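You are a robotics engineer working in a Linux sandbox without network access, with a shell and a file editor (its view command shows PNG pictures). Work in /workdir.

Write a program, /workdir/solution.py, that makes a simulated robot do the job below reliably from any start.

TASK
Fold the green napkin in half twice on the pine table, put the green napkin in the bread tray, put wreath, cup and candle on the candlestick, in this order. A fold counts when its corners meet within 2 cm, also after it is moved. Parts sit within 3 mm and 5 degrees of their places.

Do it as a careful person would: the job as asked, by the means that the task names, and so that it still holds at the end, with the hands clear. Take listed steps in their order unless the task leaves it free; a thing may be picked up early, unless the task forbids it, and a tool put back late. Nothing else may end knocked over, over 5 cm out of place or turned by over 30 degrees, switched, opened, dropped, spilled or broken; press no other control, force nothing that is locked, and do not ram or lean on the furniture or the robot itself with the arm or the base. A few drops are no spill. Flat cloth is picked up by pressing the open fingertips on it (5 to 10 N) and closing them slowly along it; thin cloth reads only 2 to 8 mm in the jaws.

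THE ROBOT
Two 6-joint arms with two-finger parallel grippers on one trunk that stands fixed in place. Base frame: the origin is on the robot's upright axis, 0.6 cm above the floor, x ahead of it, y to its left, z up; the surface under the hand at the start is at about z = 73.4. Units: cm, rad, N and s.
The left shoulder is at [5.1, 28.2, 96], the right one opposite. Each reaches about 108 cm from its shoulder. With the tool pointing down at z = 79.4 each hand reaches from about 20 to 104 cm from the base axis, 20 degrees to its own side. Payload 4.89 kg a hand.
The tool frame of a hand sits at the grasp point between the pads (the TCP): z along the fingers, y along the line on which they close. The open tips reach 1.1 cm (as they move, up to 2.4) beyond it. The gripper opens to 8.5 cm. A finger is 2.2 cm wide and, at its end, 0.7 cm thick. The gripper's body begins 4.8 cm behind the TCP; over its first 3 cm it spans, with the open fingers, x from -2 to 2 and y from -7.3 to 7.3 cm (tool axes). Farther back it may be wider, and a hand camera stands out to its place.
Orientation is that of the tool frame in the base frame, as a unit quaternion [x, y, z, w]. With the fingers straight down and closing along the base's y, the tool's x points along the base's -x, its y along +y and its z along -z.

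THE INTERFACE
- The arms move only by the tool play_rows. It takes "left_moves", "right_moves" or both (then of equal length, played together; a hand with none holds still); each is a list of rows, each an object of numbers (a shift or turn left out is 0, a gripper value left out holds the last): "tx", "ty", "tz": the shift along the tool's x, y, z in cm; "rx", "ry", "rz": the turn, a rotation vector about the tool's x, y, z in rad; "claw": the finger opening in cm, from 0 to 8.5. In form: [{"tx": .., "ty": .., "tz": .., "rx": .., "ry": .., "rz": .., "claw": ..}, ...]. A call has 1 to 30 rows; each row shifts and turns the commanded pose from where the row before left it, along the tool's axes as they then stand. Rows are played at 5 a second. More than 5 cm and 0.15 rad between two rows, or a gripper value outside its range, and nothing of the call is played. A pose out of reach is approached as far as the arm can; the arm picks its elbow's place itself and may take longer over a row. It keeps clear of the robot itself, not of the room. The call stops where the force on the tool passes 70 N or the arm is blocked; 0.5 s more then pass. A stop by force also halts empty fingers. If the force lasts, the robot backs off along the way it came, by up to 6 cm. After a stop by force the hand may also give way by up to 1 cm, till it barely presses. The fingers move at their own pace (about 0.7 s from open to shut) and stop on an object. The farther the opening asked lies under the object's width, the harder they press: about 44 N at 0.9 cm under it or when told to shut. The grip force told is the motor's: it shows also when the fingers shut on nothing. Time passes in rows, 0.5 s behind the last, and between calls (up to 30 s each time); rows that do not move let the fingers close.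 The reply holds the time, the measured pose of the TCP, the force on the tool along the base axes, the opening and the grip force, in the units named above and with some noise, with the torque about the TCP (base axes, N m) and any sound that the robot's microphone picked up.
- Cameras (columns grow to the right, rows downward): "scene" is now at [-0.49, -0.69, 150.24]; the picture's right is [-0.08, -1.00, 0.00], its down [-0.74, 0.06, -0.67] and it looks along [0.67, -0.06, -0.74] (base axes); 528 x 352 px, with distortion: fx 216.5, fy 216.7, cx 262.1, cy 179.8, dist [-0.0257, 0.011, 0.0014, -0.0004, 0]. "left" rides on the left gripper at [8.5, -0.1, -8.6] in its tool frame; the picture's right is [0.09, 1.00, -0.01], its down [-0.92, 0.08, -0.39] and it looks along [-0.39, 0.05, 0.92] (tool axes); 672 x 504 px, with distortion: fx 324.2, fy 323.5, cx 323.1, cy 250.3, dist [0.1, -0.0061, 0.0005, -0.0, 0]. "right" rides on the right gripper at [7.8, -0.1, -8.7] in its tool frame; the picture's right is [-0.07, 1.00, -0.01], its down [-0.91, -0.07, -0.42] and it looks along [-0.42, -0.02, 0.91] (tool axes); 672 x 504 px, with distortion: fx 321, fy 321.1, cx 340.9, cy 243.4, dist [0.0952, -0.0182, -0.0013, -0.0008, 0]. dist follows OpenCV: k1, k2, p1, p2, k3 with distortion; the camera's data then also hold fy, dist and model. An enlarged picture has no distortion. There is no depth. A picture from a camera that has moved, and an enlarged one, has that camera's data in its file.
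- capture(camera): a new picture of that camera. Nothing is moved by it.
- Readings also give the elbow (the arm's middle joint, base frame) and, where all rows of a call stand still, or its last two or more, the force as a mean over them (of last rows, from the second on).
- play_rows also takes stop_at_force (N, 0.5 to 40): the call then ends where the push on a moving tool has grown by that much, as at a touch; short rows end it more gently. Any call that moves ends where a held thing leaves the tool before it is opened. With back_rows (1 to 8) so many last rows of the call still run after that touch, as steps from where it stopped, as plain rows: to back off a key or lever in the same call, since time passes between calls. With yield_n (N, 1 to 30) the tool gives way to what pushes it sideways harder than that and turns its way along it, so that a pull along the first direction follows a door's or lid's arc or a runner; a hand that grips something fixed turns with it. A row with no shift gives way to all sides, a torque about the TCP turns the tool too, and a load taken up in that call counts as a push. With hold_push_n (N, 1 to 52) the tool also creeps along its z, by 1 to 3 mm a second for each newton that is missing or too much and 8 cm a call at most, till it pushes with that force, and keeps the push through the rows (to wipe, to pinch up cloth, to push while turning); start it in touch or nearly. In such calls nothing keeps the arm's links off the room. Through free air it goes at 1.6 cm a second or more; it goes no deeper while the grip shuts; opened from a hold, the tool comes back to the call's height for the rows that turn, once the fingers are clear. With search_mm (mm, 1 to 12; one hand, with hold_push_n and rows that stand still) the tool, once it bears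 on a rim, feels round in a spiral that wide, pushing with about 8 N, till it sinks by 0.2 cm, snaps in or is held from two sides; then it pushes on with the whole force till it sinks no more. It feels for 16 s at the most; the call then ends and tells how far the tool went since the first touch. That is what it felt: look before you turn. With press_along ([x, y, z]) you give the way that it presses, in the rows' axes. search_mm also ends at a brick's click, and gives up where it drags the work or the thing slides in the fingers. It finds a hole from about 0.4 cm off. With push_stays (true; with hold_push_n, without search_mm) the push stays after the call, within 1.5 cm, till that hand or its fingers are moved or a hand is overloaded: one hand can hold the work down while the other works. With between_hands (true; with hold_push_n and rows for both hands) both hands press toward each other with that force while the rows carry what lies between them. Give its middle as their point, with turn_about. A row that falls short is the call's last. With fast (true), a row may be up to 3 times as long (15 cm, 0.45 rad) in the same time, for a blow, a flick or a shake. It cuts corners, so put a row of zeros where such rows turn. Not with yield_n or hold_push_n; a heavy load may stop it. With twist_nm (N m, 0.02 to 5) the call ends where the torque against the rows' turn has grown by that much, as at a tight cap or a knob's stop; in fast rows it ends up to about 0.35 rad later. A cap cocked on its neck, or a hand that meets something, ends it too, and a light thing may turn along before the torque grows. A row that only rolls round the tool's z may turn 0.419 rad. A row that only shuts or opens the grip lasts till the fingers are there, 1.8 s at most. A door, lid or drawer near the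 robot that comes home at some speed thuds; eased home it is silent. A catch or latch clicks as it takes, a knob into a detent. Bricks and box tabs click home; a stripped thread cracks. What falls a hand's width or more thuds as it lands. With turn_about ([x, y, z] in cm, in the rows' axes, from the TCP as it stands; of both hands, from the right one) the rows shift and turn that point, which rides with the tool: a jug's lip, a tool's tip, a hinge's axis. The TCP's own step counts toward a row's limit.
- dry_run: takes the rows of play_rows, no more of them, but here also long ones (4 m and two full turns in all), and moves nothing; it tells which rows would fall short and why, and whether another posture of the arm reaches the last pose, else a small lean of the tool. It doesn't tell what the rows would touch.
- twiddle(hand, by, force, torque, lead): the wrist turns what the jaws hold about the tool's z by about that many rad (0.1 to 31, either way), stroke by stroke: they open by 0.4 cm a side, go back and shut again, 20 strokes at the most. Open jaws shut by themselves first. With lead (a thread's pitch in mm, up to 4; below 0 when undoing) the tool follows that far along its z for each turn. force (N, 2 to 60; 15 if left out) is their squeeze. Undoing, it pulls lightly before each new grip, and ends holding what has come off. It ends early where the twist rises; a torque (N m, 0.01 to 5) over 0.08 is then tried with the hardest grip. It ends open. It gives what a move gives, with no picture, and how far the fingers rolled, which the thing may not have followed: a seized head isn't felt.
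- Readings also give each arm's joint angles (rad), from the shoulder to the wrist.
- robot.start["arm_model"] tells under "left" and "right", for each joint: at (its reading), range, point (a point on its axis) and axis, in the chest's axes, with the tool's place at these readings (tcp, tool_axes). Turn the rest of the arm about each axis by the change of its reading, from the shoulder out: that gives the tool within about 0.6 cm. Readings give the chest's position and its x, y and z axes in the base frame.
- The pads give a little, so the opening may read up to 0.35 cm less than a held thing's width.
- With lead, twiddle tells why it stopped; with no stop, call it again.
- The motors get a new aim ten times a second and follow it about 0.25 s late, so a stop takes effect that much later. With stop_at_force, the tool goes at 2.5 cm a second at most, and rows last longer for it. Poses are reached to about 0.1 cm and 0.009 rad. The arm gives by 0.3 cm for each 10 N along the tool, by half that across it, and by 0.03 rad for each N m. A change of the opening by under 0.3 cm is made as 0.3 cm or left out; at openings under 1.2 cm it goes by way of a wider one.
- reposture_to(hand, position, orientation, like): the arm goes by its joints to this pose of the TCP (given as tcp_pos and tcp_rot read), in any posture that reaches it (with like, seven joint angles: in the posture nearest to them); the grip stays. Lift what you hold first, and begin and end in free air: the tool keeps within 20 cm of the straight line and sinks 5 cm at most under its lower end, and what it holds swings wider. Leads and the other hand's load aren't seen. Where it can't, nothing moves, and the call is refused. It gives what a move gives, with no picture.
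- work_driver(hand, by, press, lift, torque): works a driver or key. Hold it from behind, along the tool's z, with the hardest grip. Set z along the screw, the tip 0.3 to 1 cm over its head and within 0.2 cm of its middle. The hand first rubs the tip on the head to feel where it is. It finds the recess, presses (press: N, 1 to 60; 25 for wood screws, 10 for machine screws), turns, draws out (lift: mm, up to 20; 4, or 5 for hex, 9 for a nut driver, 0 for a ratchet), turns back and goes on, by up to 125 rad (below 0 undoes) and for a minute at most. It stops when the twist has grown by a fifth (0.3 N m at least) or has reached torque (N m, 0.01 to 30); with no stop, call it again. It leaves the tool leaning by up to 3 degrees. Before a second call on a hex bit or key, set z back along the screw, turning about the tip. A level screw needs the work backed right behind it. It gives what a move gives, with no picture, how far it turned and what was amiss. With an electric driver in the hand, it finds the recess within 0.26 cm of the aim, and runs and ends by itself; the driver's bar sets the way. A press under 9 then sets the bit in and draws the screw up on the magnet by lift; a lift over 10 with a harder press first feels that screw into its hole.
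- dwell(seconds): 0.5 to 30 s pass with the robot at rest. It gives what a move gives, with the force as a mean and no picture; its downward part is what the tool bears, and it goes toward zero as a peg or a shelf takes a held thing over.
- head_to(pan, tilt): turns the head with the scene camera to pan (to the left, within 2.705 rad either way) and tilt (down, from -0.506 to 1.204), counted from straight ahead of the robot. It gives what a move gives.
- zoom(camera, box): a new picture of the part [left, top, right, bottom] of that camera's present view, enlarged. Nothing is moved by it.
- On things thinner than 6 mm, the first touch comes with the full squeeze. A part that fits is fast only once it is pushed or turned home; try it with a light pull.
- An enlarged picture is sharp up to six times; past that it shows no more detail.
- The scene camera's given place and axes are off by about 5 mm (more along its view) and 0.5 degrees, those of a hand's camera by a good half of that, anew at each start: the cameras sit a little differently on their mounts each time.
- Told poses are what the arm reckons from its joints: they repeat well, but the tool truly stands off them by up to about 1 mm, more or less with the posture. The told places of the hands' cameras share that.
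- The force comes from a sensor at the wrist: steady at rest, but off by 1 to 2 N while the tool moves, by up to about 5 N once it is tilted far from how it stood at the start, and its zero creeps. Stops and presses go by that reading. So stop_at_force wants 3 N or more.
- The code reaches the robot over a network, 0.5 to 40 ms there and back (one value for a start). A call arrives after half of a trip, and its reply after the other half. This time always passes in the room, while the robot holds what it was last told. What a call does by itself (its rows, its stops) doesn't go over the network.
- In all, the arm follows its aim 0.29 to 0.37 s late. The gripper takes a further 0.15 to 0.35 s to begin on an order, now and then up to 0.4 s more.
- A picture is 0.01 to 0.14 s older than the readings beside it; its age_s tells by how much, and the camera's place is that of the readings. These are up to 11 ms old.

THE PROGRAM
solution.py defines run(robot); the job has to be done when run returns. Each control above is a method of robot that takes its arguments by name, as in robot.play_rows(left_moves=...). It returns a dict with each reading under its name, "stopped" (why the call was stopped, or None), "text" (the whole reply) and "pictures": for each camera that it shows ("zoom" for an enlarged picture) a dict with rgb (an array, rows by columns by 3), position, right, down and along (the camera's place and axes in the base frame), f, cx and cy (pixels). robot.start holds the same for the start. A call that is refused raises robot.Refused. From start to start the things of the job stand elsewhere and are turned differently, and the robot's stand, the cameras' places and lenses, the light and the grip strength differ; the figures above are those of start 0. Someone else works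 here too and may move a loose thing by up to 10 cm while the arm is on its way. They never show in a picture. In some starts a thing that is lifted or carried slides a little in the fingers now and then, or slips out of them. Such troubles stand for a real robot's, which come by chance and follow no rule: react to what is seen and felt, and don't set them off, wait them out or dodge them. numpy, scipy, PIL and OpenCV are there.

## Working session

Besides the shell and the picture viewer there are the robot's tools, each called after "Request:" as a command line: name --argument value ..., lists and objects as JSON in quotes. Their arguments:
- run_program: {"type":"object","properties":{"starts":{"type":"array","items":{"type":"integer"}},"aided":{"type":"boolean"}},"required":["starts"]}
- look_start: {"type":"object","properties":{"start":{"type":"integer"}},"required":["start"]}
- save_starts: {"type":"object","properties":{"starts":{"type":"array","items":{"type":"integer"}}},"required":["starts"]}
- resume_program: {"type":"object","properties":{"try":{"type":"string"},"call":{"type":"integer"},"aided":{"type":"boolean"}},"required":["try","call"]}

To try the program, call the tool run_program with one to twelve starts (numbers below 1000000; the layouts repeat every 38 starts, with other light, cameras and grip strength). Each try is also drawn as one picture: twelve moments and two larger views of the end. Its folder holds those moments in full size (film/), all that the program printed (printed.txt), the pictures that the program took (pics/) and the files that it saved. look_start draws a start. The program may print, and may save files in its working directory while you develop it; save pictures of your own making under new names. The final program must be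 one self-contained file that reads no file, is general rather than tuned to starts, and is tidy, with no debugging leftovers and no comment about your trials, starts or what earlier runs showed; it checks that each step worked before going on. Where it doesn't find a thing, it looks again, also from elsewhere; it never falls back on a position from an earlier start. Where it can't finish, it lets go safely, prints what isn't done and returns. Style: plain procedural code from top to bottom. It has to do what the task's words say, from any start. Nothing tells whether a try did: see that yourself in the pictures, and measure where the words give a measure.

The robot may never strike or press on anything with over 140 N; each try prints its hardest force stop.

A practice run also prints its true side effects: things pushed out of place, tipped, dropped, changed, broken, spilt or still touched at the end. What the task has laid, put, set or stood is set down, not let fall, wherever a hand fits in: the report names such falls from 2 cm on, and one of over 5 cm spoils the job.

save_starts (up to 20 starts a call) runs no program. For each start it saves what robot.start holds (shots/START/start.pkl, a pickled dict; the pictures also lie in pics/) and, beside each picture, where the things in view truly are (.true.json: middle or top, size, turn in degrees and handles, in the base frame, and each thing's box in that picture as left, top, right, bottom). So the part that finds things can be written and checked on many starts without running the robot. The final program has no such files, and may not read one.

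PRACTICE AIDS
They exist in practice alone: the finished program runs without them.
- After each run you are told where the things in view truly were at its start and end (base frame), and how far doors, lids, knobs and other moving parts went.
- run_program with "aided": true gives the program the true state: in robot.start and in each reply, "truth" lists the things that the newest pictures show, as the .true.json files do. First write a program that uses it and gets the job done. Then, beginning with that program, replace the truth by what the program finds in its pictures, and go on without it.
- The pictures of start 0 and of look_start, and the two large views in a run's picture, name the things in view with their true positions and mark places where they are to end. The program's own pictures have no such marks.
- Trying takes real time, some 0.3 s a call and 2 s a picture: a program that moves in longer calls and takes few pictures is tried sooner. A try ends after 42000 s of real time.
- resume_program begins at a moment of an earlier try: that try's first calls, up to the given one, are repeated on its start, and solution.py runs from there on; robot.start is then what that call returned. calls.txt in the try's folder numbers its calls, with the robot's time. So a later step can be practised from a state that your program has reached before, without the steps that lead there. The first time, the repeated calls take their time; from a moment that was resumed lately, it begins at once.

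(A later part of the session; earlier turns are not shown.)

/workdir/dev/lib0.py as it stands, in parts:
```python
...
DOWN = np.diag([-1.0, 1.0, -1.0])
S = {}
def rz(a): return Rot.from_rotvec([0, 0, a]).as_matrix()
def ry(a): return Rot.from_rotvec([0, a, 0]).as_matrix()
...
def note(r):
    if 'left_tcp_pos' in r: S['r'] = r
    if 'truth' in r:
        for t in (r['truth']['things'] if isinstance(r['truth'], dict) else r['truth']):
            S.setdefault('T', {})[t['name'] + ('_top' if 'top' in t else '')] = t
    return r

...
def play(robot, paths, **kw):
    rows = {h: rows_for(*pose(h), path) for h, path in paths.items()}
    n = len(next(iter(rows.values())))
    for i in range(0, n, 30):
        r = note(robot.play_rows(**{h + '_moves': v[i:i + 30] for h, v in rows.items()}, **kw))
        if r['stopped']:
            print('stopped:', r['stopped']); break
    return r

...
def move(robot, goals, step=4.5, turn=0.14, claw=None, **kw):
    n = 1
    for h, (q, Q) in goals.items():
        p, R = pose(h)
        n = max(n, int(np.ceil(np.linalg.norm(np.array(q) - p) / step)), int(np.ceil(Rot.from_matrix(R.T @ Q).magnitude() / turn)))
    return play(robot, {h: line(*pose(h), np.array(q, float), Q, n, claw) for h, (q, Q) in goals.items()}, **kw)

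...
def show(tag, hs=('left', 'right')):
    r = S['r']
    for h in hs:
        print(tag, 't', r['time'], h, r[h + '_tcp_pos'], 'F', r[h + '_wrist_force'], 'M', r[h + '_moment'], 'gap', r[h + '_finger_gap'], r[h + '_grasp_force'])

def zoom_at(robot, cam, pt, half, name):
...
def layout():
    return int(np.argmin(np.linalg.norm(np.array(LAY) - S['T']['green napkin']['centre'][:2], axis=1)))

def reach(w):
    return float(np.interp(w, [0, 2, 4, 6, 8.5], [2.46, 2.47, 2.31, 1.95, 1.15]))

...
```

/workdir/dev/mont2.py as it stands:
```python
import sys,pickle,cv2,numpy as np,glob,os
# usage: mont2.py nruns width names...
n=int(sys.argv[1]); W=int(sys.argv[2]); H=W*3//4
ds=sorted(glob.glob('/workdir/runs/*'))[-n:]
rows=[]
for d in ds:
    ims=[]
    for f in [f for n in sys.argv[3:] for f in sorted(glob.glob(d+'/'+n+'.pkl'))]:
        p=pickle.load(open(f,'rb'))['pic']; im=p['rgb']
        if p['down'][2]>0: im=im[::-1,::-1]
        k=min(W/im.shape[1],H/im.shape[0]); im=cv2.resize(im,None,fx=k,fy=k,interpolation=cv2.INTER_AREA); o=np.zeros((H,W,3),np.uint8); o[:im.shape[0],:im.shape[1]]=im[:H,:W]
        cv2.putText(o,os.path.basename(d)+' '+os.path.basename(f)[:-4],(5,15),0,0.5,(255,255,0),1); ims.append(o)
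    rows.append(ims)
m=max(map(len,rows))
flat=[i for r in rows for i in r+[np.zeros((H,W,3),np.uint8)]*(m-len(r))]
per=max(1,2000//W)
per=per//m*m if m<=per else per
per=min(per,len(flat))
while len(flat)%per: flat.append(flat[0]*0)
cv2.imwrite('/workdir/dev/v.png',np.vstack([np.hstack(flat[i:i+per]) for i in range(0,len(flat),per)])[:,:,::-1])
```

Request:
run_program --starts '[1,2,3,4,8,10]' --aided true

```text
start 1: the program ran to its end; ended at 17 s after 17 calls; force stops 0; side effects: none; picture: runs/005_start1/film.png
truly, at the start (base frame, cm): green napkin middle [61.0, -8.6, 73.7], its own corners [[42.1, 12.4, 73.7], [39.9, -27.5, 73.7], [79.9, -29.7, 73.7], [82.1, 10.3, 73.7]], 100% lying open; pine table top [70.7, -57.9, 73.7], turned -179.0 degrees; bread tray top [61.2, -45.1, 74.3], turned -93.0 degrees; brass candlestick middle [86.4, 24.8, 78.4], turned 29.0 degrees; leaf wreath middle [55.1, 27.6, 74.5], turned 87.0 degrees; drip cup middle [59.6, 18.5, 74.5], turned -94.0 degrees; red candle middle [43.2, 25.6, 75.0], turned -42.0 degrees; bread tray middle [61.2, -45.1, 74.9], turned -93.0 degrees; candle rest middle [42.6, 25.4, 74.2], turned -63.0 degrees
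truly, at the end (base frame, cm): green napkin middle [59.5, -5.9, 73.8], its own corners [[43.7, 10.3, 73.8], [37.3, -22.5, 73.7], [77.0, -27.7, 73.7], [80.5, 12.1, 73.7]], 94% lying open; pine table top [70.7, -57.9, 73.7], turned -179.0 degrees; bread tray top [61.2, -45.1, 74.3], turned -93.0 degrees; brass candlestick middle [86.4, 24.8, 78.4], turned 29.0 degrees; leaf wreath middle [55.1, 27.6, 74.5], turned 87.0 degrees; drip cup middle [59.6, 18.5, 74.5], turned -94.0 degrees; red candle middle [43.2, 25.6, 75.0], turned -42.0 degrees; candle rest middle [42.6, 25.4, 74.2], turned -63.0 degrees
variant 8.0 [3, -5] 0 7
start own [[42.1, 12.4, 73.7], [39.9, -27.5, 73.7], [79.9, -29.7, 73.7], [82.1, 10.3, 73.7]] top 73.7 open 1.0 {}
stopped: stopped in row 13 (left hand): the force on the tool changed by as much as was asked; the commanded pose now lies on the row's line, as far along as the tool got
touch t 5.9 left [44.89, 7.27, 75.12] F [0.1, 0.1, 1.3] M [0.02, 0.04, 0.02] gap 8.04 0.4
close t 11.4 left [44.89, 7.2, 76.25] F [0.1, 0.5, 4.9] M [0.0, 0.02, 0.0] gap 0.0 17.7
closed own [[43.3, 9.3, 74.0], [37.3, -22.4, 73.7], [77.0, -27.7, 73.7], [80.4, 12.2, 73.7]] top 75.1 open 0.93 {}
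stopped: stopped in row 3 (left hand): the held thing left the tool; the commanded pose is now the measured one
lift t 12.5 left [45.61, 6.56, 77.85] F [-0.1, -0.3, -0.5] M [0.04, -0.01, 0.01] gap 0.0 16.4
lifted own [[43.7, 10.3, 73.8], [37.3, -22.5, 73.7], [77.0, -27.7, 73.7], [80.5, 12.1, 73.7]] top 74.7 open 0.94 {}
down t 13.6 left [44.84, 7.25, 76.68] F [0.4, -0.1, 0.3] M [0.02, 0.05, 0.01] gap 0.0 16.5
up t 16.6 left [44.84, 7.26, 83.7] F [0.2, -0.3, -0.1] M [0.04, 0.02, 0.0] gap 4.01 0.0
end own [[43.7, 10.3, 73.8], [37.3, -22.5, 73.7], [77.0, -27.7, 73.7], [80.5, 12.1, 73.7]] top 74.7 open 0.94 {}

start 2: the program ran to its end; ended at 21 s after 17 calls; force stops 0; side effects: none; picture: runs/005_start2/film.png
truly, at the start (base frame, cm): green napkin middle [56.6, -6.2, 74.6], its own corners [[37.3, 14.5, 74.6], [35.9, -25.5, 74.6], [75.9, -26.9, 74.6], [77.3, 13.1, 74.6]], 100% lying open; pine table top [68.8, -56.2, 74.6], turned 180.0 degrees; bread tray top [60.9, -41.1, 75.2], turned -98.0 degrees; brass candlestick middle [78.9, 25.1, 79.4], turned 0.0 degrees; leaf wreath middle [50.8, 29.5, 75.3], turned 59.0 degrees; drip cup middle [65.1, 21.8, 75.3], turned -69.0 degrees; red candle middle [40.9, 24.0, 76.0], turned 95.0 degrees; bread tray middle [60.9, -41.1, 75.9], turned -98.0 degrees; candle rest middle [40.9, 24.4, 75.1], turned -85.0 degrees; door lever middle [106.4, 55.4, 102.6], turned to -0.0 degrees (shut 0.0, open 40.0)
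truly, at the end (base frame, cm): green napkin middle [54.3, -3.8, 74.6], its own corners [[39.7, 11.9, 74.6], [33.6, -22.8, 74.6], [73.6, -24.2, 74.6], [74.6, 15.8, 74.6]], 99% lying open; pine table top [68.8, -56.2, 74.6], turned 180.0 degrees; bread tray top [60.9, -41.1, 75.2], turned -98.0 degrees; brass candlestick middle [78.9, 25.1, 79.4], turned 0.0 degrees; leaf wreath middle [50.8, 29.5, 75.3], turned 59.0 degrees; drip cup middle [65.1, 21.8, 75.3], turned -69.0 degrees; red candle middle [40.9, 24.0, 76.0], turned 95.0 degrees; candle rest middle [40.9, 24.4, 75.1], turned -85.0 degrees
truly, parts that move: door lever turns from 0 (shut) to 40 (open) degrees: -0 at the start, -0 to -0 on the way, -0 at the end
variant 6.0 [3.5, -3.5] 0.7853981633974483 7
start own [[37.3, 14.5, 74.6], [35.9, -25.5, 74.6], [75.9, -26.9, 74.6], [77.3, 13.1, 74.6]] top 74.6 open 1.0 {}
stopped: stopped in row 11 (left hand): the force on the tool changed by as much as was asked; the commanded pose now lies on the row's line, as far along as the tool got
touch t 5.8 left [40.71, 10.9, 76.58] F [0.0, 0.3, 0.7] M [-0.06, -0.02, 0.0] gap 6.04 0.1
close t 12.8 left [40.69, 10.86, 77.05] F [-2.7, 2.1, 14.2] M [-0.01, 0.17, 0.01] gap 0.0 35.2
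closed own [[40.2, 11.5, 74.6], [33.6, -22.8, 74.6], [73.6, -24.2, 74.6], [74.5, 15.8, 74.6]] top 75.3 open 0.98 {}
lift t 15.4 left [43.7, 7.88, 84.43] F [-0.4, 0.7, -0.2] M [-0.1, -0.05, -0.01] gap 0.0 35.4
lifted own [[39.7, 11.9, 74.6], [33.6, -22.8, 74.6], [73.6, -24.2, 74.6], [74.6, 15.8, 74.6]] top 75.2 open 0.99 {}
down t 17.9 left [40.64, 10.88, 77.62] F [0.2, -0.2, 0.4] M [0.04, 0.01, 0.02] gap 0.0 35.2
up t 21.0 left [40.67, 10.88, 84.59] F [0.1, -0.4, -0.4] M [0.06, 0.0, -0.01] gap 3.99 0.0
end own [[39.7, 11.9, 74.6], [33.6, -22.8, 74.6], [73.6, -24.2, 74.6], [74.6, 15.8, 74.6]] top 75.2 open 0.99 {}

start 3: the program ran to its end; ended at 20 s after 17 calls; force stops 0; side effects: none; picture: runs/005_start3/film.png
truly, at the start (base frame, cm): green napkin middle [63.4, -2.4, 73.5], its own corners [[45.8, 19.7, 73.5], [41.2, -20.0, 73.5], [81.0, -24.6, 73.5], [85.5, 15.2, 73.5]], 100% lying open; pine table top [67.5, -54.2, 73.5], turned 173.0 degrees; bread tray top [57.4, -39.8, 74.1], turned -91.0 degrees; brass candlestick middle [83.8, 23.2, 78.4], turned 4.0 degrees; leaf wreath middle [59.1, 29.4, 74.3], turned -88.0 degrees; drip cup middle [71.7, 23.6, 74.3], turned -130.0 degrees; red candle middle [49.2, 32.6, 74.9], turned 88.0 degrees; candle rest middle [49.2, 32.9, 74.0], turned -92.0 degrees; bread tray middle [57.4, -39.8, 74.8], turned -91.0 degrees
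truly, at the end (base frame, cm): green napkin middle [62.3, -0.1, 73.5], its own corners [[46.3, 20.0, 73.5], [39.1, -16.0, 73.5], [78.5, -23.2, 73.5], [85.3, 16.2, 73.5]], 100% lying open; bread tray top [57.4, -39.8, 74.1], turned -91.0 degrees; brass candlestick middle [83.8, 23.2, 78.4], turned 4.0 degrees; leaf wreath middle [59.1, 29.4, 74.3], turned -88.0 degrees; drip cup middle [71.7, 23.6, 74.3], turned -130.0 degrees; red candle middle [49.2, 32.6, 74.9], turned 88.0 degrees; candle rest middle [49.2, 32.9, 74.0], turned -92.0 degrees
variant 6.0 [2, -1] 0 7
start own [[45.8, 19.7, 73.5], [41.2, -20.0, 73.5], [81.0, -24.6, 73.5], [85.5, 15.2, 73.5]] top 73.5 open 1.0 {}
stopped: stopped in row 10 (left hand): the force on the tool changed by as much as was asked; the commanded pose now lies on the row's line, as far along as the tool got
touch t 5.4 left [47.69, 18.46, 75.48] F [-0.1, 0.0, 1.3] M [-0.01, 0.01, 0.01] gap 6.04 0.2
close t 11.5 left [47.72, 18.46, 75.99] F [0.0, -0.5, 4.3] M [0.06, -0.1, 0.0] gap 0.0 35.0
closed own [[46.0, 18.7, 73.5], [39.1, -15.9, 73.5], [78.5, -23.2, 73.5], [85.2, 16.2, 73.5]] top 73.5 open 1.0 {}
lift t 14.1 left [50.61, 15.53, 83.13] F [-0.2, 0.3, -0.2] M [-0.04, -0.01, -0.01] gap 0.0 35.1
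lifted own [[46.3, 20.0, 73.5], [39.1, -16.0, 73.5], [78.5, -23.2, 73.5], [85.3, 16.2, 73.5]] top 73.5 open 1.0 {}
down t 16.5 left [47.67, 18.54, 76.5] F [0.2, -0.3, 0.6] M [0.05, 0.04, 0.01] gap 0.0 34.8
up t 19.6 left [47.7, 18.5, 83.54] F [-0.1, -0.2, 0.1] M [0.03, -0.01, -0.01] gap 4.0 0.1
end own [[46.3, 20.0, 73.5], [39.1, -16.0, 73.5], [78.5, -23.2, 73.5], [85.3, 16.2, 73.5]] top 73.5 open 1.0 {}

start 4: the program ran to its end; ended at 17 s after 17 calls; force stops 0; side effects: none; picture: runs/005_start4/film.png
truly, at the start (base frame, cm): green napkin middle [62.1, -0.1, 73.4], its own corners [[42.8, 20.6, 73.4], [41.4, -19.4, 73.4], [81.4, -20.8, 73.4], [82.8, 19.2, 73.4]], 100% lying open; pine table top [72.6, -49.8, 73.4], turned -178.0 degrees; bread tray top [61.0, -36.7, 74.0], turned -81.0 degrees; brass candlestick middle [83.7, 31.3, 78.3], turned 24.0 degrees; leaf wreath middle [59.7, 28.1, 74.2], turned 120.0 degrees; drip cup middle [70.2, 39.7, 74.2], turned -25.0 degrees; red candle middle [45.4, 30.3, 74.8], turned 101.0 degrees; candle rest middle [45.3, 30.7, 73.9], turned -79.0 degrees; bread tray middle [61.0, -36.7, 74.7], turned -81.0 degrees
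truly, at the end (base frame, cm): green napkin middle [61.2, 1.3, 73.4], its own corners [[43.7, 20.0, 73.4], [40.0, -17.1, 73.4], [79.9, -19.8, 73.4], [82.2, 20.1, 73.4]], 100% lying open; pine table top [72.6, -49.8, 73.4], turned -178.0 degrees; bread tray top [61.0, -36.7, 74.0], turned -81.0 degrees; brass candlestick middle [83.7, 31.3, 78.3], turned 24.0 degrees; leaf wreath middle [59.7, 28.1, 74.2], turned 120.0 degrees; drip cup middle [70.2, 39.7, 74.2], turned -25.0 degrees; red candle middle [45.4, 30.3, 74.8], turned 101.0 degrees; candle rest middle [45.3, 30.7, 73.9], turned -79.0 degrees
variant 4.0 [3, -3] 0 7
start own [[42.8, 20.6, 73.4], [41.4, -19.4, 73.4], [81.4, -20.8, 73.4], [82.8, 19.2, 73.4]] top 73.4 open 1.0 {}
stopped: stopped in row 8 (left hand): the force on the tool changed by as much as was asked; the commanded pose now lies on the row's line, as far along as the tool got
touch t 5.0 left [45.68, 17.52, 75.76] F [-0.1, 0.0, 0.6] M [-0.02, -0.02, -0.01] gap 3.96 0.0
close t 8.8 left [45.76, 17.48, 75.87] F [-2.0, 0.6, 10.1] M [0.02, 0.05, 0.0] gap 0.0 25.2
closed own [[43.7, 19.2, 73.4], [40.0, -17.0, 73.4], [79.9, -19.8, 73.4], [82.1, 20.2, 73.4]] top 73.4 open 0.99 {}
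lift t 11.2 left [48.65, 14.51, 83.22] F [-0.3, 0.0, 0.2] M [-0.01, -0.05, 0.01] gap 0.0 25.0
lifted own [[43.7, 20.0, 73.4], [40.0, -17.1, 73.4], [79.9, -19.8, 73.4], [82.2, 20.1, 73.4]] top 73.4 open 1.0 {}
down t 13.7 left [45.75, 17.55, 76.4] F [0.0, -0.3, 0.2] M [0.05, 0.0, 0.0] gap 0.0 24.8
up t 16.7 left [45.72, 17.47, 83.38] F [-0.1, 0.1, -0.2] M [-0.04, -0.03, 0.01] gap 4.0 0.0
end own [[43.7, 20.0, 73.4], [40.0, -17.1, 73.4], [79.9, -19.8, 73.4], [82.2, 20.1, 73.4]] top 73.4 open 1.0 {}

start 8: the program ran to its end; ended at 21 s after 17 calls; force stops 0; side effects: none; picture: runs/005_start8/film.png
truly, at the start (base frame, cm): green napkin middle [60.2, -3.7, 73.1], its own corners [[40.8, 16.9, 73.1], [39.6, -23.1, 73.1], [79.6, -24.3, 73.1], [80.8, 15.7, 73.1]], 100% lying open; pine table top [63.8, -54.5, 73.1], turned 178.0 degrees; bread tray top [46.1, -41.5, 73.6], turned -92.0 degrees; brass candlestick middle [71.4, 28.1, 77.9], turned 180.0 degrees; leaf wreath middle [52.5, 34.1, 73.8], turned 159.0 degrees; drip cup middle [50.6, 20.5, 73.8], turned -99.0 degrees; red candle middle [36.8, 28.1, 74.5], turned 99.0 degrees; door lever middle [104.5, 56.0, 101.1], turned to -0.0 degrees (shut 0.0, open 40.0); candle rest middle [36.7, 28.5, 73.6], turned -81.0 degrees
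truly, at the end (base frame, cm): green napkin middle [57.1, -0.8, 73.1], its own corners [[41.7, 15.9, 73.1], [36.3, -19.8, 73.1], [76.3, -21.5, 73.1], [77.7, 18.5, 73.1]], 100% lying open; bread tray top [46.1, -41.5, 73.6], turned -92.0 degrees; brass candlestick middle [71.4, 28.1, 77.9], turned 180.0 degrees; leaf wreath middle [52.5, 34.1, 73.8], turned 159.0 degrees; drip cup middle [50.6, 20.5, 73.8], turned -99.0 degrees; red candle middle [36.8, 28.1, 74.5], turned 99.0 degrees; candle rest middle [36.7, 28.5, 73.6], turned -81.0 degrees
truly, parts that move: door lever turns from 0 (shut) to 40 (open) degrees: -0 at the start, -0 to -0 on the way, -0 at the end
variant 7.0 [1, -1] 0.7853981633974483 7
start own [[40.8, 16.9, 73.1], [39.6, -23.1, 73.1], [79.6, -24.3, 73.1], [80.8, 15.7, 73.1]] top 73.1 open 1.0 {}
stopped: stopped in row 12 (left hand): the force on the tool changed by as much as was asked; the commanded pose now lies on the row's line, as far along as the tool got
touch t 5.9 left [41.8, 15.87, 74.82] F [-0.1, -0.3, 1.1] M [0.04, -0.03, 0.0] gap 7.03 0.2
close t 13.0 left [41.81, 15.81, 75.54] F [0.3, -0.6, 2.8] M [0.08, -0.03, 0.0] gap 0.0 35.4
closed own [[41.7, 15.8, 73.1], [36.3, -19.8, 73.1], [76.3, -21.5, 73.1], [77.7, 18.5, 73.1]] top 73.9 open 1.0 {}
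lift t 15.5 left [44.72, 12.93, 82.93] F [0.1, -0.3, 0.3] M [0.04, 0.0, -0.02] gap 0.0 35.5
lifted own [[41.7, 15.9, 73.1], [36.3, -19.8, 73.1], [76.3, -21.5, 73.1], [77.7, 18.5, 73.1]] top 73.7 open 1.0 {}
down t 18.1 left [41.87, 15.85, 76.04] F [0.0, 0.0, 1.1] M [0.0, -0.01, 0.0] gap 0.0 35.0
up t 21.2 left [41.67, 15.92, 83.07] F [-0.3, -0.2, 0.6] M [0.03, -0.06, -0.02] gap 4.01 0.0
end own [[41.7, 15.9, 73.1], [36.3, -19.8, 73.1], [76.3, -21.5, 73.1], [77.7, 18.5, 73.1]] top 73.7 open 1.0 {}

start 10: the program ran to its end; ended at 16 s after 17 calls; force stops 0; side effects: none; picture: runs/005_start10/film.png
truly, at the start (base frame, cm): green napkin middle [63.7, 0.3, 74.1], its own corners [[43.5, 20.0, 74.1], [43.9, -19.9, 74.1], [83.9, -19.5, 74.1], [83.5, 20.5, 74.1]], 100% lying open; pine table top [71.1, -51.1, 74.1], turned -180.0 degrees; bread tray top [65.4, -37.8, 74.7], turned -85.0 degrees; brass candlestick middle [85.3, 33.8, 78.7], turned -99.0 degrees; leaf wreath middle [57.7, 35.7, 74.8], turned -79.0 degrees; drip cup middle [53.8, 23.9, 74.8], turned -99.0 degrees; red candle middle [45.7, 30.3, 75.3], turned 59.0 degrees; candle rest middle [45.9, 31.2, 74.6], turned -73.0 degrees; bread tray middle [65.4, -37.8, 75.3], turned -85.0 degrees
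truly, at the end (base frame, cm): green napkin middle [62.2, 2.4, 74.2], its own corners [[43.6, 17.8, 74.1], [41.3, -16.1, 74.1], [81.3, -18.1, 74.1], [82.2, 21.9, 74.1]], 97% lying open; pine table top [71.1, -51.1, 74.1], turned -180.0 degrees; bread tray top [65.4, -37.8, 74.7], turned -85.0 degrees; brass candlestick middle [85.3, 33.8, 78.7], turned -99.0 degrees; leaf wreath middle [57.7, 35.7, 74.8], turned -79.0 degrees; drip cup middle [53.8, 23.9, 74.8], turned -99.0 degrees; red candle middle [45.7, 30.3, 75.3], turned 59.0 degrees; candle rest middle [45.9, 31.2, 74.6], turned -73.0 degrees
variant 6.0 [2, -4] 0 7
start own [[43.5, 20.0, 74.1], [43.9, -19.9, 74.1], [83.9, -19.5, 74.1], [83.5, 20.5, 74.1]] top 74.1 open 1.0 {}
stopped: stopped in row 10 (left hand): the force on the tool changed by as much as was asked; the commanded pose now lies on the row's line, as far along as the tool got
touch t 5.4 left [45.53, 16.02, 76.09] F [0.7, -0.2, 1.6] M [0.03, 0.13, 0.01] gap 6.03 0.1
close t 10.4 left [45.55, 16.03, 76.58] F [1.1, -0.1, 3.0] M [0.0, 0.1, 0.01] gap 0.0 14.7
closed own [[43.7, 16.3, 74.1], [41.3, -16.0, 74.1], [81.3, -18.1, 74.1], [82.1, 21.9, 74.1]] top 75.7 open 0.96 {}
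stopped: stopped in row 3 (left hand): the held thing left the tool; the commanded pose is now the measured one
lift t 11.4 left [46.26, 15.31, 78.29] F [-1.0, 0.1, 0.8] M [-0.01, -0.14, -0.02] gap 0.0 13.7
lifted own [[43.6, 17.8, 74.1], [41.3, -16.1, 74.1], [81.3, -18.1, 74.1], [82.2, 21.9, 74.1]] top 75.4 open 0.97 {}
down t 12.5 left [45.55, 16.03, 77.1] F [1.0, -0.9, 0.5] M [0.14, 0.12, 0.01] gap 0.0 14.3
up t 16.1 left [45.57, 16.03, 84.08] F [0.1, -0.1, -0.3] M [0.02, 0.0, 0.0] gap 3.99 0.0
end own [[43.6, 17.8, 74.1], [41.3, -16.1, 74.1], [81.3, -18.1, 74.1], [82.2, 21.9, 74.1]] top 75.4 open 0.97 {}
```

```bash
cd /workdir/dev; python3 mont2.py 6 330 'a*'
```

```text
(no output)
```

View /workdir/dev/v.png

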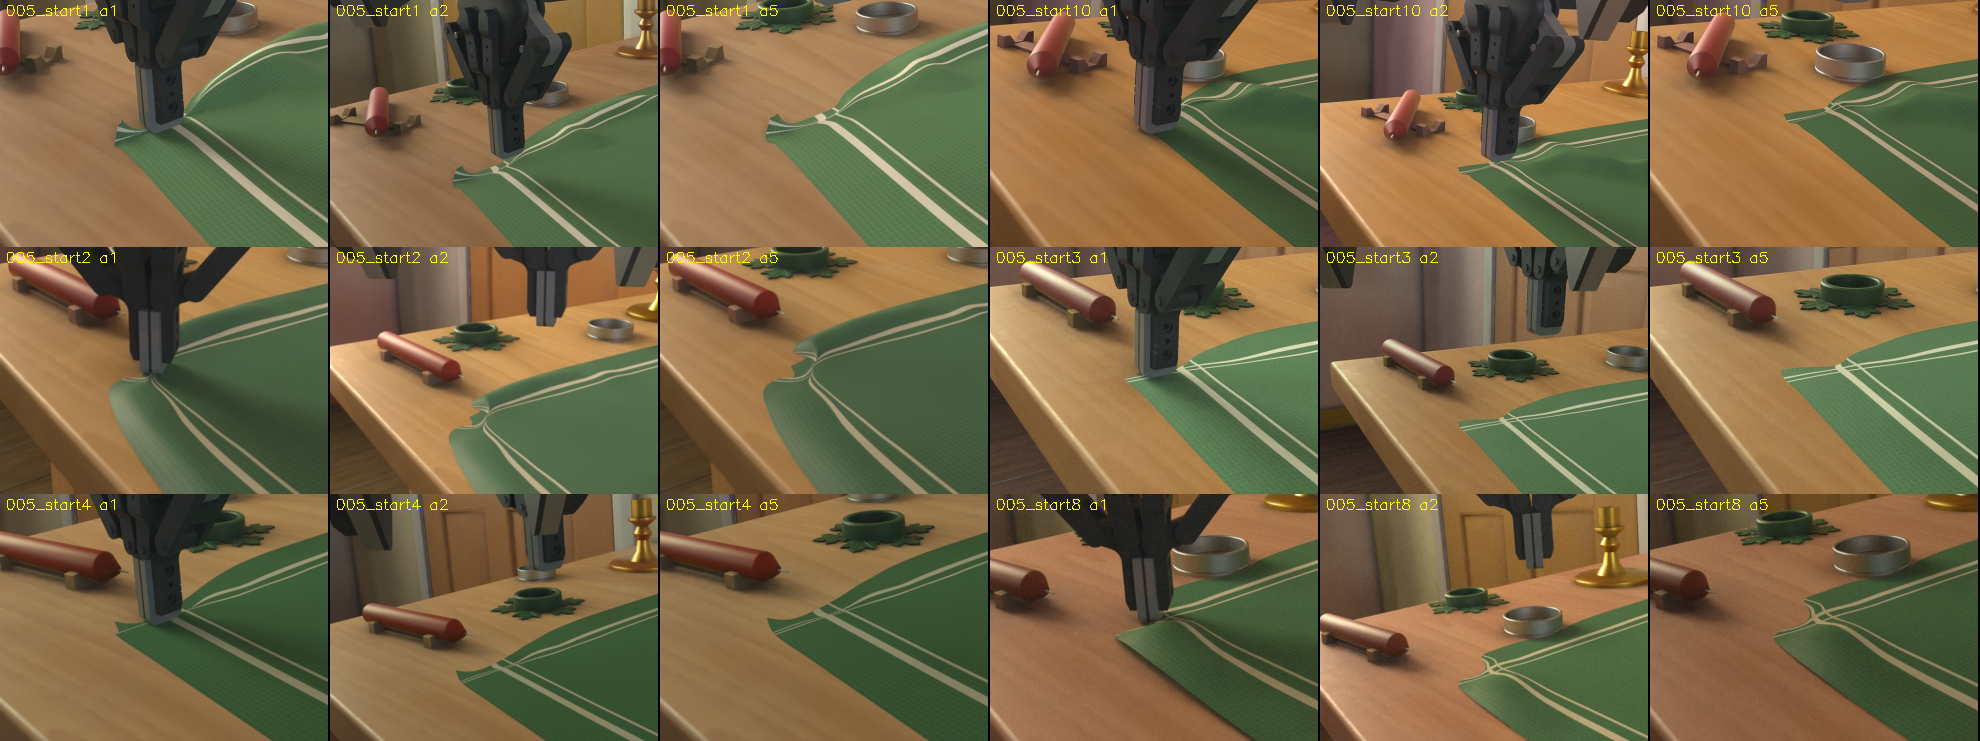

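```bash
cd /workdir/dev; python3 -c "
import pickle,cv2,numpy as np
ims=[cv2.resize(pickle.load(open('../runs/005_start%s.pkl'%n,'rb'))['pic']['rgb'][::-1,::-1],(800,600)) for n in ['1/a1','1/a5','10/a5','2/a5']]
cv2.imwrite('v.png',np.vstack([np.hstack(ims[:2]),np.hstack(ims[2:])])[:,:,::-1])
"
```

```text
(no output)
```

View /workdir/dev/v.png

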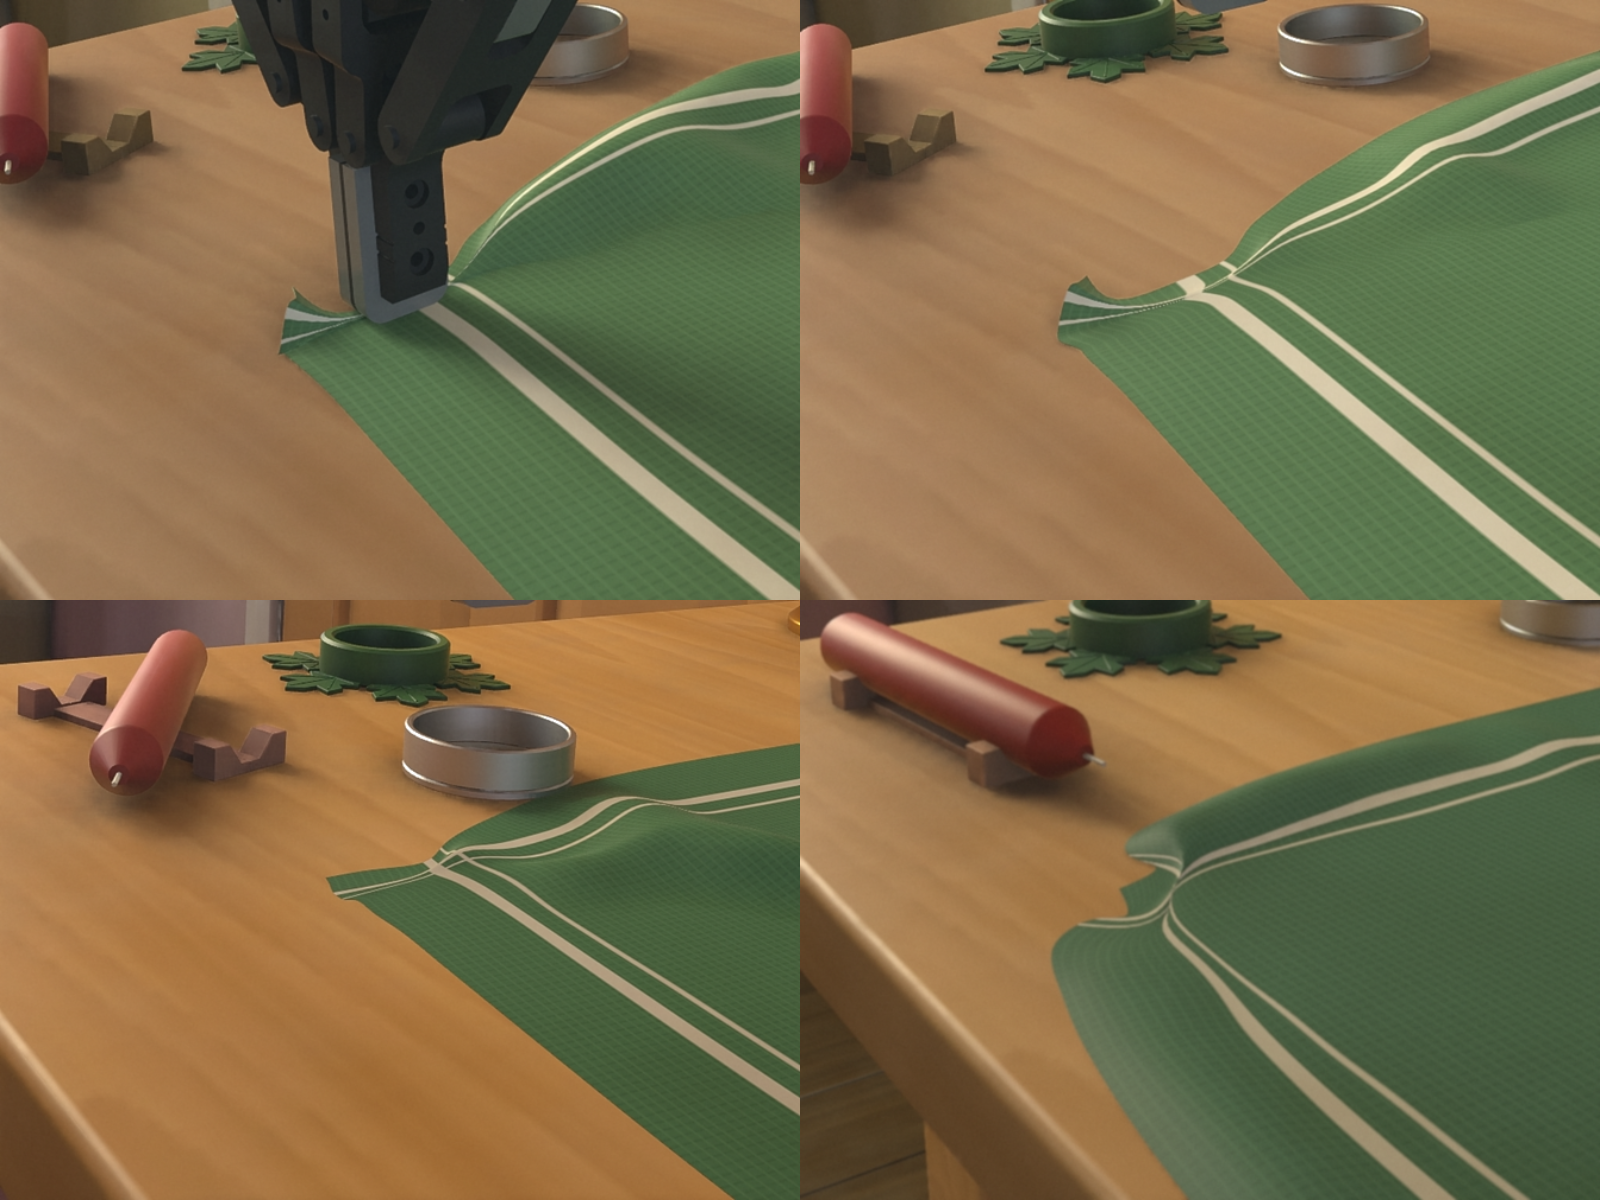

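```bash
cd /workdir/dev; cat >> lib0.py <<'E'

def print(*a):
    with open('log.txt', 'a') as f: f.write(' '.join(str(x) for x in a) + '\n')
E
sed -i "s/print('stopped:', r\['stopped'\]); break/(print('stopped:', r['stopped'][:70]) if 'as was asked' not in r['stopped'] else 0); break/" lib0.py
cat > logs.sh <<'E'
for d in $(ls -d /workdir/runs/* | tail -$1); do echo "== $(basename $d)"; cat $d/log.txt; done
E
cat > e4.py <<'E'

def run(robot):
    note(robot.start)
    T = S['T']
    z0 = T['pine table_top']['top'][2]
    V = {1: [(8.5, 7, 'pure'), (8.5, 7, 'one'), (6, 7, 'pure'), (6, 7, 'one')],
         2: [(8.5, 3, 'pure'), (6, 3, 'pure'), (4, 3, 'pure'), (4, 7, 'one')],
         4: [(8.5, 10, 'ramp'), (6, 5, 'ramp'), (4, 5, 'ramp'), (2.5, 7, 'one')]}[layout()]
    for k, (w, F, mode) in enumerate(V):
        C = np.array(note(robot.capture(camera='scene')) and T['green napkin']['own_corners'])
        mid = C.mean(0)
        sx, sy = [(-1, 1), (1, -1), (1, 1), (-1, -1)][k]
        c = C[np.argmax(C[:, 0] * sx + C[:, 1] * sy)]
        h = 'left' if sy > 0 else 'right'; o = 'right' if sy > 0 else 'left'
        g = c - [sx * 4, sy * (w / 2 + 2), 0]; g[2] = z0
        R = DOWN
        Rv = rz(0.5 * sy) @ ry(-0.9) @ DOWN
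        move(robot, {h: (g + [0, 0, 14], R), o: (g + [-12, -sy * 20, 14], Rv)}, claw=w)
        move(robot, {h: (g + [0, 0, reach(w) + 0.8], R)})
        r = move(robot, {h: (g, R)}, step=0.2, stop_at_force=4); print('--', w, F, mode); show('touch', [h])
        if mode == 'pure': rows = [{}] * 2 + [{'claw': float(b)} for b in np.linspace(w, 0, 9)[1:]] + [{}] * 3
        if mode == 'one': rows = [{}] * 2 + [{'claw': 0}] + [{}] * 3
        if mode == 'ramp': rows = [{}] * 2 + [{'claw': float(b), 'tx': 0.02 * (-1) ** i} for i, b in enumerate(np.linspace(w, 0, 21)[1:])] + [{'claw': 0}] * 3
        r = note(robot.play_rows(**{h + '_moves': rows}, hold_push_n=F)); show('close', [h])
        r = note(robot.play_rows(**{h + '_moves': [{'claw': 0}] * 3})); show('squeeze', [h])
        zoom_at(robot, o, g, 7, 'a%d' % k)
        move(robot, {h: (g + [-sx, -sy, 9], R)}, step=0.5); show('lift', [h])
        zoom_at(robot, o, g + [0, 0, 3], 8, 'a%db' % k)
        note(robot.capture(camera='scene')); print('top', round(T['green napkin']['top_z'] - z0, 1))
        move(robot, {h: (g + [sx * 2, sy * 2, 3], R)}, step=1)
        note(robot.play_rows(**{h + '_moves': [{'claw': 4}, {}]}))
        move(robot, {h: (g + [0, 0, 14], R)}, step=3)
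E
cat lib0.py e4.py > ../solution.py
```

```text
(no output)
```

Request:
run_program --starts '[1,2,4]' --aided true

```text
start 1: the program ran to its end; ended at 88 s after 60 calls; force stops 0; side effects: none; picture: runs/006_start1/film.png
truly, at the start (base frame, cm): green napkin middle [61.0, -8.6, 73.7], its own corners [[42.1, 12.4, 73.7], [39.9, -27.5, 73.7], [79.9, -29.7, 73.7], [82.1, 10.3, 73.7]], 100% lying open; pine table top [70.7, -57.9, 73.7], turned -179.0 degrees; bread tray top [61.2, -45.1, 74.3], turned -93.0 degrees; brass candlestick middle [86.4, 24.8, 78.4], turned 29.0 degrees; leaf wreath middle [55.1, 27.6, 74.5], turned 87.0 degrees; drip cup middle [59.6, 18.5, 74.5], turned -94.0 degrees; red candle middle [43.2, 25.6, 75.0], turned -42.0 degrees; bread tray middle [61.2, -45.1, 74.9], turned -93.0 degrees; candle rest middle [42.6, 25.4, 74.2], turned -63.0 degrees
truly, at the end (base frame, cm): green napkin middle [62.6, -9.7, 74.1], its own corners [[46.0, 4.2, 73.7], [44.3, -23.8, 73.7], [80.2, -23.7, 73.7], [80.2, 4.7, 73.7]], 72% lying open; bread tray top [61.2, -45.1, 74.3], turned -93.0 degrees; brass candlestick middle [86.4, 24.8, 78.4], turned 29.0 degrees; leaf wreath middle [55.1, 27.6, 74.5], turned 87.0 degrees; drip cup middle [59.6, 18.5, 74.5], turned -94.0 degrees; red candle middle [43.2, 25.6, 75.0], turned -42.0 degrees; candle rest middle [42.6, 25.4, 74.2], turned -63.0 degrees; bread tray middle [61.2, -45.1, 74.9], turned -93.0 degrees

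start 2: the program ran to its end; ended at 102 s after 60 calls; force stops 0; side effects: none; picture: runs/006_start2/film.png
truly, at the start (base frame, cm): green napkin middle [56.6, -6.2, 74.6], its own corners [[37.3, 14.5, 74.6], [35.9, -25.5, 74.6], [75.9, -26.9, 74.6], [77.3, 13.1, 74.6]], 100% lying open; pine table top [68.8, -56.2, 74.6], turned 180.0 degrees; bread tray top [60.9, -41.1, 75.2], turned -98.0 degrees; brass candlestick middle [78.9, 25.1, 79.4], turned 0.0 degrees; leaf wreath middle [50.8, 29.5, 75.3], turned 59.0 degrees; drip cup middle [65.1, 21.8, 75.3], turned -69.0 degrees; red candle middle [40.9, 24.0, 76.0], turned 95.0 degrees; bread tray middle [60.9, -41.1, 75.9], turned -98.0 degrees; candle rest middle [40.9, 24.4, 75.1], turned -85.0 degrees; door lever middle [106.4, 55.4, 102.6], turned to -0.0 degrees (shut 0.0, open 40.0)
truly, at the end (base frame, cm): green napkin middle [56.4, -5.9, 74.6], its own corners [[38.9, 10.3, 74.6], [37.4, -21.3, 74.6], [74.0, -22.0, 74.6], [75.4, 9.5, 74.6]], 81% lying open; bread tray top [60.9, -41.1, 75.2], turned -98.0 degrees; brass candlestick middle [78.9, 25.1, 79.4], turned 0.0 degrees; leaf wreath middle [50.8, 29.5, 75.3], turned 59.0 degrees; drip cup middle [65.1, 21.8, 75.3], turned -69.0 degrees; red candle middle [40.9, 24.0, 76.0], turned 95.0 degrees; candle rest middle [40.9, 24.4, 75.1], turned -85.0 degrees; bread tray middle [60.9, -41.1, 75.9], turned -98.0 degrees
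truly, parts that move: door lever turns from 0 (shut) to 40 (open) degrees: -0 at the start, -0 to -0 on the way, -0 at the end

start 4: the program ran to its end; ended at 92 s after 60 calls; force stops 0; side effects: none; picture: runs/006_start4/film.png
truly, at the start (base frame, cm): green napkin middle [62.1, -0.1, 73.4], its own corners [[42.8, 20.6, 73.4], [41.4, -19.4, 73.4], [81.4, -20.8, 73.4], [82.8, 19.2, 73.4]], 100% lying open; pine table top [72.6, -49.8, 73.4], turned -178.0 degrees; bread tray top [61.0, -36.7, 74.0], turned -81.0 degrees; brass candlestick middle [83.7, 31.3, 78.3], turned 24.0 degrees; leaf wreath middle [59.7, 28.1, 74.2], turned 120.0 degrees; drip cup middle [70.2, 39.7, 74.2], turned -25.0 degrees; red candle middle [45.4, 30.3, 74.8], turned 101.0 degrees; candle rest middle [45.3, 30.7, 73.9], turned -79.0 degrees; bread tray middle [61.0, -36.7, 74.7], turned -81.0 degrees
truly, at the end (base frame, cm): green napkin middle [62.9, -1.0, 73.7], its own corners [[45.9, 13.6, 73.4], [42.6, -15.9, 73.4], [80.4, -18.4, 74.2], [81.7, 14.6, 73.4]], 81% lying open; pine table top [72.6, -49.8, 73.4], turned -178.0 degrees; bread tray top [61.0, -36.7, 74.0], turned -81.0 degrees; brass candlestick middle [83.7, 31.3, 78.3], turned 24.0 degrees; leaf wreath middle [59.7, 28.1, 74.2], turned 120.0 degrees; drip cup middle [70.2, 39.7, 74.2], turned -25.0 degrees; red candle middle [45.4, 30.3, 74.8], turned 101.0 degrees; candle rest middle [45.3, 30.7, 73.9], turned -79.0 degrees; bread tray middle [61.0, -36.7, 74.7], turned -81.0 degrees
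```

```bash
cd /workdir/dev; sh logs.sh 3 | sed 's/M \[[^]]*\]//'; python3 mont2.py 3 330 'a*'
```

```text
== 006_start1
-- 8.5 7 pure
touch t 5.5 left [46.12, 6.16, 74.92] F [0.4, 0.0, 1.5]  gap 8.52 0.2
close t 15.4 left [46.15, 6.18, 76.23] F [0.5, 1.0, 6.7]  gap 0.0 0.8
squeeze t 16.7 left [46.15, 6.18, 76.23] F [0.4, 0.9, 6.4]  gap 0.0 1.3
stopped: stopped in row 4 (left hand): the held thing left the tool; the comman
lift t 17.8 left [46.32, 5.94, 77.33] F [-0.5, 0.3, -0.1]  gap 0.0 0.0
top 0.0
-- 8.5 7 one
touch t 28.4 right [73.02, -20.94, 74.82] F [0.0, -0.6, 1.3]  gap 8.52 0.7
close t 35.1 right [73.12, -20.97, 76.14] F [-0.2, -0.4, 7.7]  gap 0.19 4.3
squeeze t 36.4 right [73.12, -20.98, 76.14] F [0.1, -0.4, 7.2]  gap 0.19 4.8
lift t 39.9 right [71.89, -19.98, 82.36] F [-0.7, 0.2, -0.1]  gap 0.19 4.3
top 7.7
-- 6 7 pure
touch t 51.0 left [79.56, 1.77, 75.75] F [-0.5, 0.3, 2.0]  gap 6.05 0.3
close t 60.5 left [79.53, 1.81, 76.24] F [0.8, 0.4, 7.0]  gap 0.0 11.6
squeeze t 61.8 left [79.53, 1.81, 76.24] F [0.8, 0.4, 6.7]  gap 0.0 11.9
stopped: stopped in row 4 (left hand): the held thing left the tool; the comman
lift t 63.0 left [79.26, 1.64, 77.27] F [0.0, 0.0, -0.3]  gap 0.0 11.8
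top 2.5
-- 6 7 one
touch t 74.2 right [47.62, -19.9, 75.66] F [-0.2, -0.2, 1.1]  gap 6.0 0.1
close t 80.9 right [47.62, -19.85, 76.16] F [0.0, -0.2, 3.4]  gap 0.0 0.0
squeeze t 82.2 right [47.64, -19.84, 76.15] F [-3.3, -1.0, 13.5]  gap 0.0 0.0
stopped: stopped in row 3 (right hand): the held thing left the tool; the comma
lift t 83.2 right [47.79, -19.7, 77.12] F [-0.8, 0.0, 0.1]  gap 0.0 0.1
top 3.2
== 006_start2
-- 8.5 3 pure
touch t 6.0 left [41.32, 8.26, 75.75] F [0.2, 0.3, 1.7]  gap 8.51 0.2
close t 11.3 left [41.29, 8.2, 77.08] F [-0.4, -0.3, 1.0]  gap 2.08 0.1
squeeze t 13.3 left [41.28, 8.2, 77.1] F [-0.1, -0.2, 0.3]  gap 0.0 35.4
lift t 16.9 left [42.3, 7.19, 83.55] F [-0.1, 0.0, -0.2]  gap 0.0 35.4
top 0.0
-- 6 3 pure
touch t 27.6 right [69.58, -20.04, 76.76] F [0.5, -0.2, 1.5]  gap 6.04 0.5
close t 45.8 right [69.57, -20.04, 77.27] F [0.5, -0.7, 3.2]  gap 0.0 34.6
squeeze t 47.0 right [69.57, -20.04, 77.27] F [0.0, -0.2, 3.0]  gap 0.0 34.6
lift t 50.6 right [68.37, -19.02, 83.45] F [0.3, -0.4, 0.0]  gap 0.0 35.3
top 0.0
-- 4 3 pure
touch t 61.5 left [73.77, 7.28, 76.93] F [0.1, 0.2, 1.1]  gap 3.99 0.6
close t 76.7 left [73.8, 7.24, 77.05] F [-0.2, 0.0, 3.2]  gap 0.0 35.4
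squeeze t 77.9 left [73.8, 7.24, 77.06] F [-0.1, 0.1, 2.7]  gap 0.0 34.7
lift t 81.5 left [72.79, 6.31, 83.5] F [-0.2, 0.0, 0.1]  gap 0.0 35.3
top 0.0
-- 4 7 one
touch t 92.8 right [40.21, -17.76, 77.09] F [0.1, 0.2, 0.6]  gap 3.99 0.2
close t 95.2 right [40.21, -17.79, 77.19] F [-3.1, -1.4, 15.1]  gap 0.0 34.5
squeeze t 96.4 right [40.21, -17.79, 77.19] F [-5.7, -2.3, 26.1]  gap 0.0 35.1
stopped: stopped in row 3 (right hand): the held thing left the tool; the comma
lift t 97.5 right [40.41, -17.58, 78.1] F [0.1, -0.6, -0.2]  gap 0.0 34.8
top 1.3
== 006_start4
-- 8.5 10 ramp
touch t 5.5 left [46.78, 14.31, 74.58] F [-0.3, 0.1, 0.8]  gap 8.52 1.0
close t 15.5 left [46.88, 14.28, 75.87] F [-3.2, 1.5, 16.7]  gap 0.0 25.0
squeeze t 16.7 left [46.85, 14.28, 75.88] F [0.2, -0.1, 3.5]  gap 0.0 25.3
stopped: stopped in row 4 (left hand): the held thing left the tool; the comman
lift t 17.9 left [47.06, 14.05, 77.1] F [-0.2, 0.2, 0.1]  gap 0.0 25.3
top 0.2
-- 6 5 ramp
touch t 27.7 right [74.0, -13.4, 75.37] F [0.0, 0.7, 1.0]  gap 6.04 0.2
close t 39.7 right [74.07, -13.34, 75.89] F [0.4, -0.1, 5.6]  gap 0.15 30.9
squeeze t 40.9 right [74.07, -13.34, 75.89] F [0.4, -0.5, 5.3]  gap 0.15 31.3
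lift t 44.4 right [72.87, -12.38, 82.21] F [-0.2, -0.6, -0.8]  gap 0.15 31.2
top 8.2
-- 4 5 ramp
touch t 54.8 left [80.32, 11.85, 75.75] F [-0.2, 0.4, 1.0]  gap 4.0 0.2
close t 61.8 left [80.39, 11.85, 75.87] F [-1.9, 1.0, 6.5]  gap 0.0 25.2
squeeze t 63.0 left [80.38, 11.85, 75.87] F [-0.1, 0.8, 5.5]  gap 0.0 24.9
lift t 66.4 left [79.18, 10.72, 82.19] F [0.0, 0.5, -0.2]  gap 0.0 24.9
top 1.7
-- 2.5 7 one
touch t 78.3 right [46.11, -12.72, 75.89] F [-0.5, -0.1, 0.1]  gap 2.48 0.1
close t 81.3 right [46.14, -12.69, 75.88] F [-1.2, -0.7, 6.9]  gap 0.0 25.1
squeeze t 82.5 right [46.14, -12.69, 75.88] F [-0.1, -0.3, 3.9]  gap 0.0 25.0
lift t 86.1 right [47.06, -11.77, 82.27] F [-0.3, 0.3, -0.5]  gap 0.0 24.6
top 2.3
```

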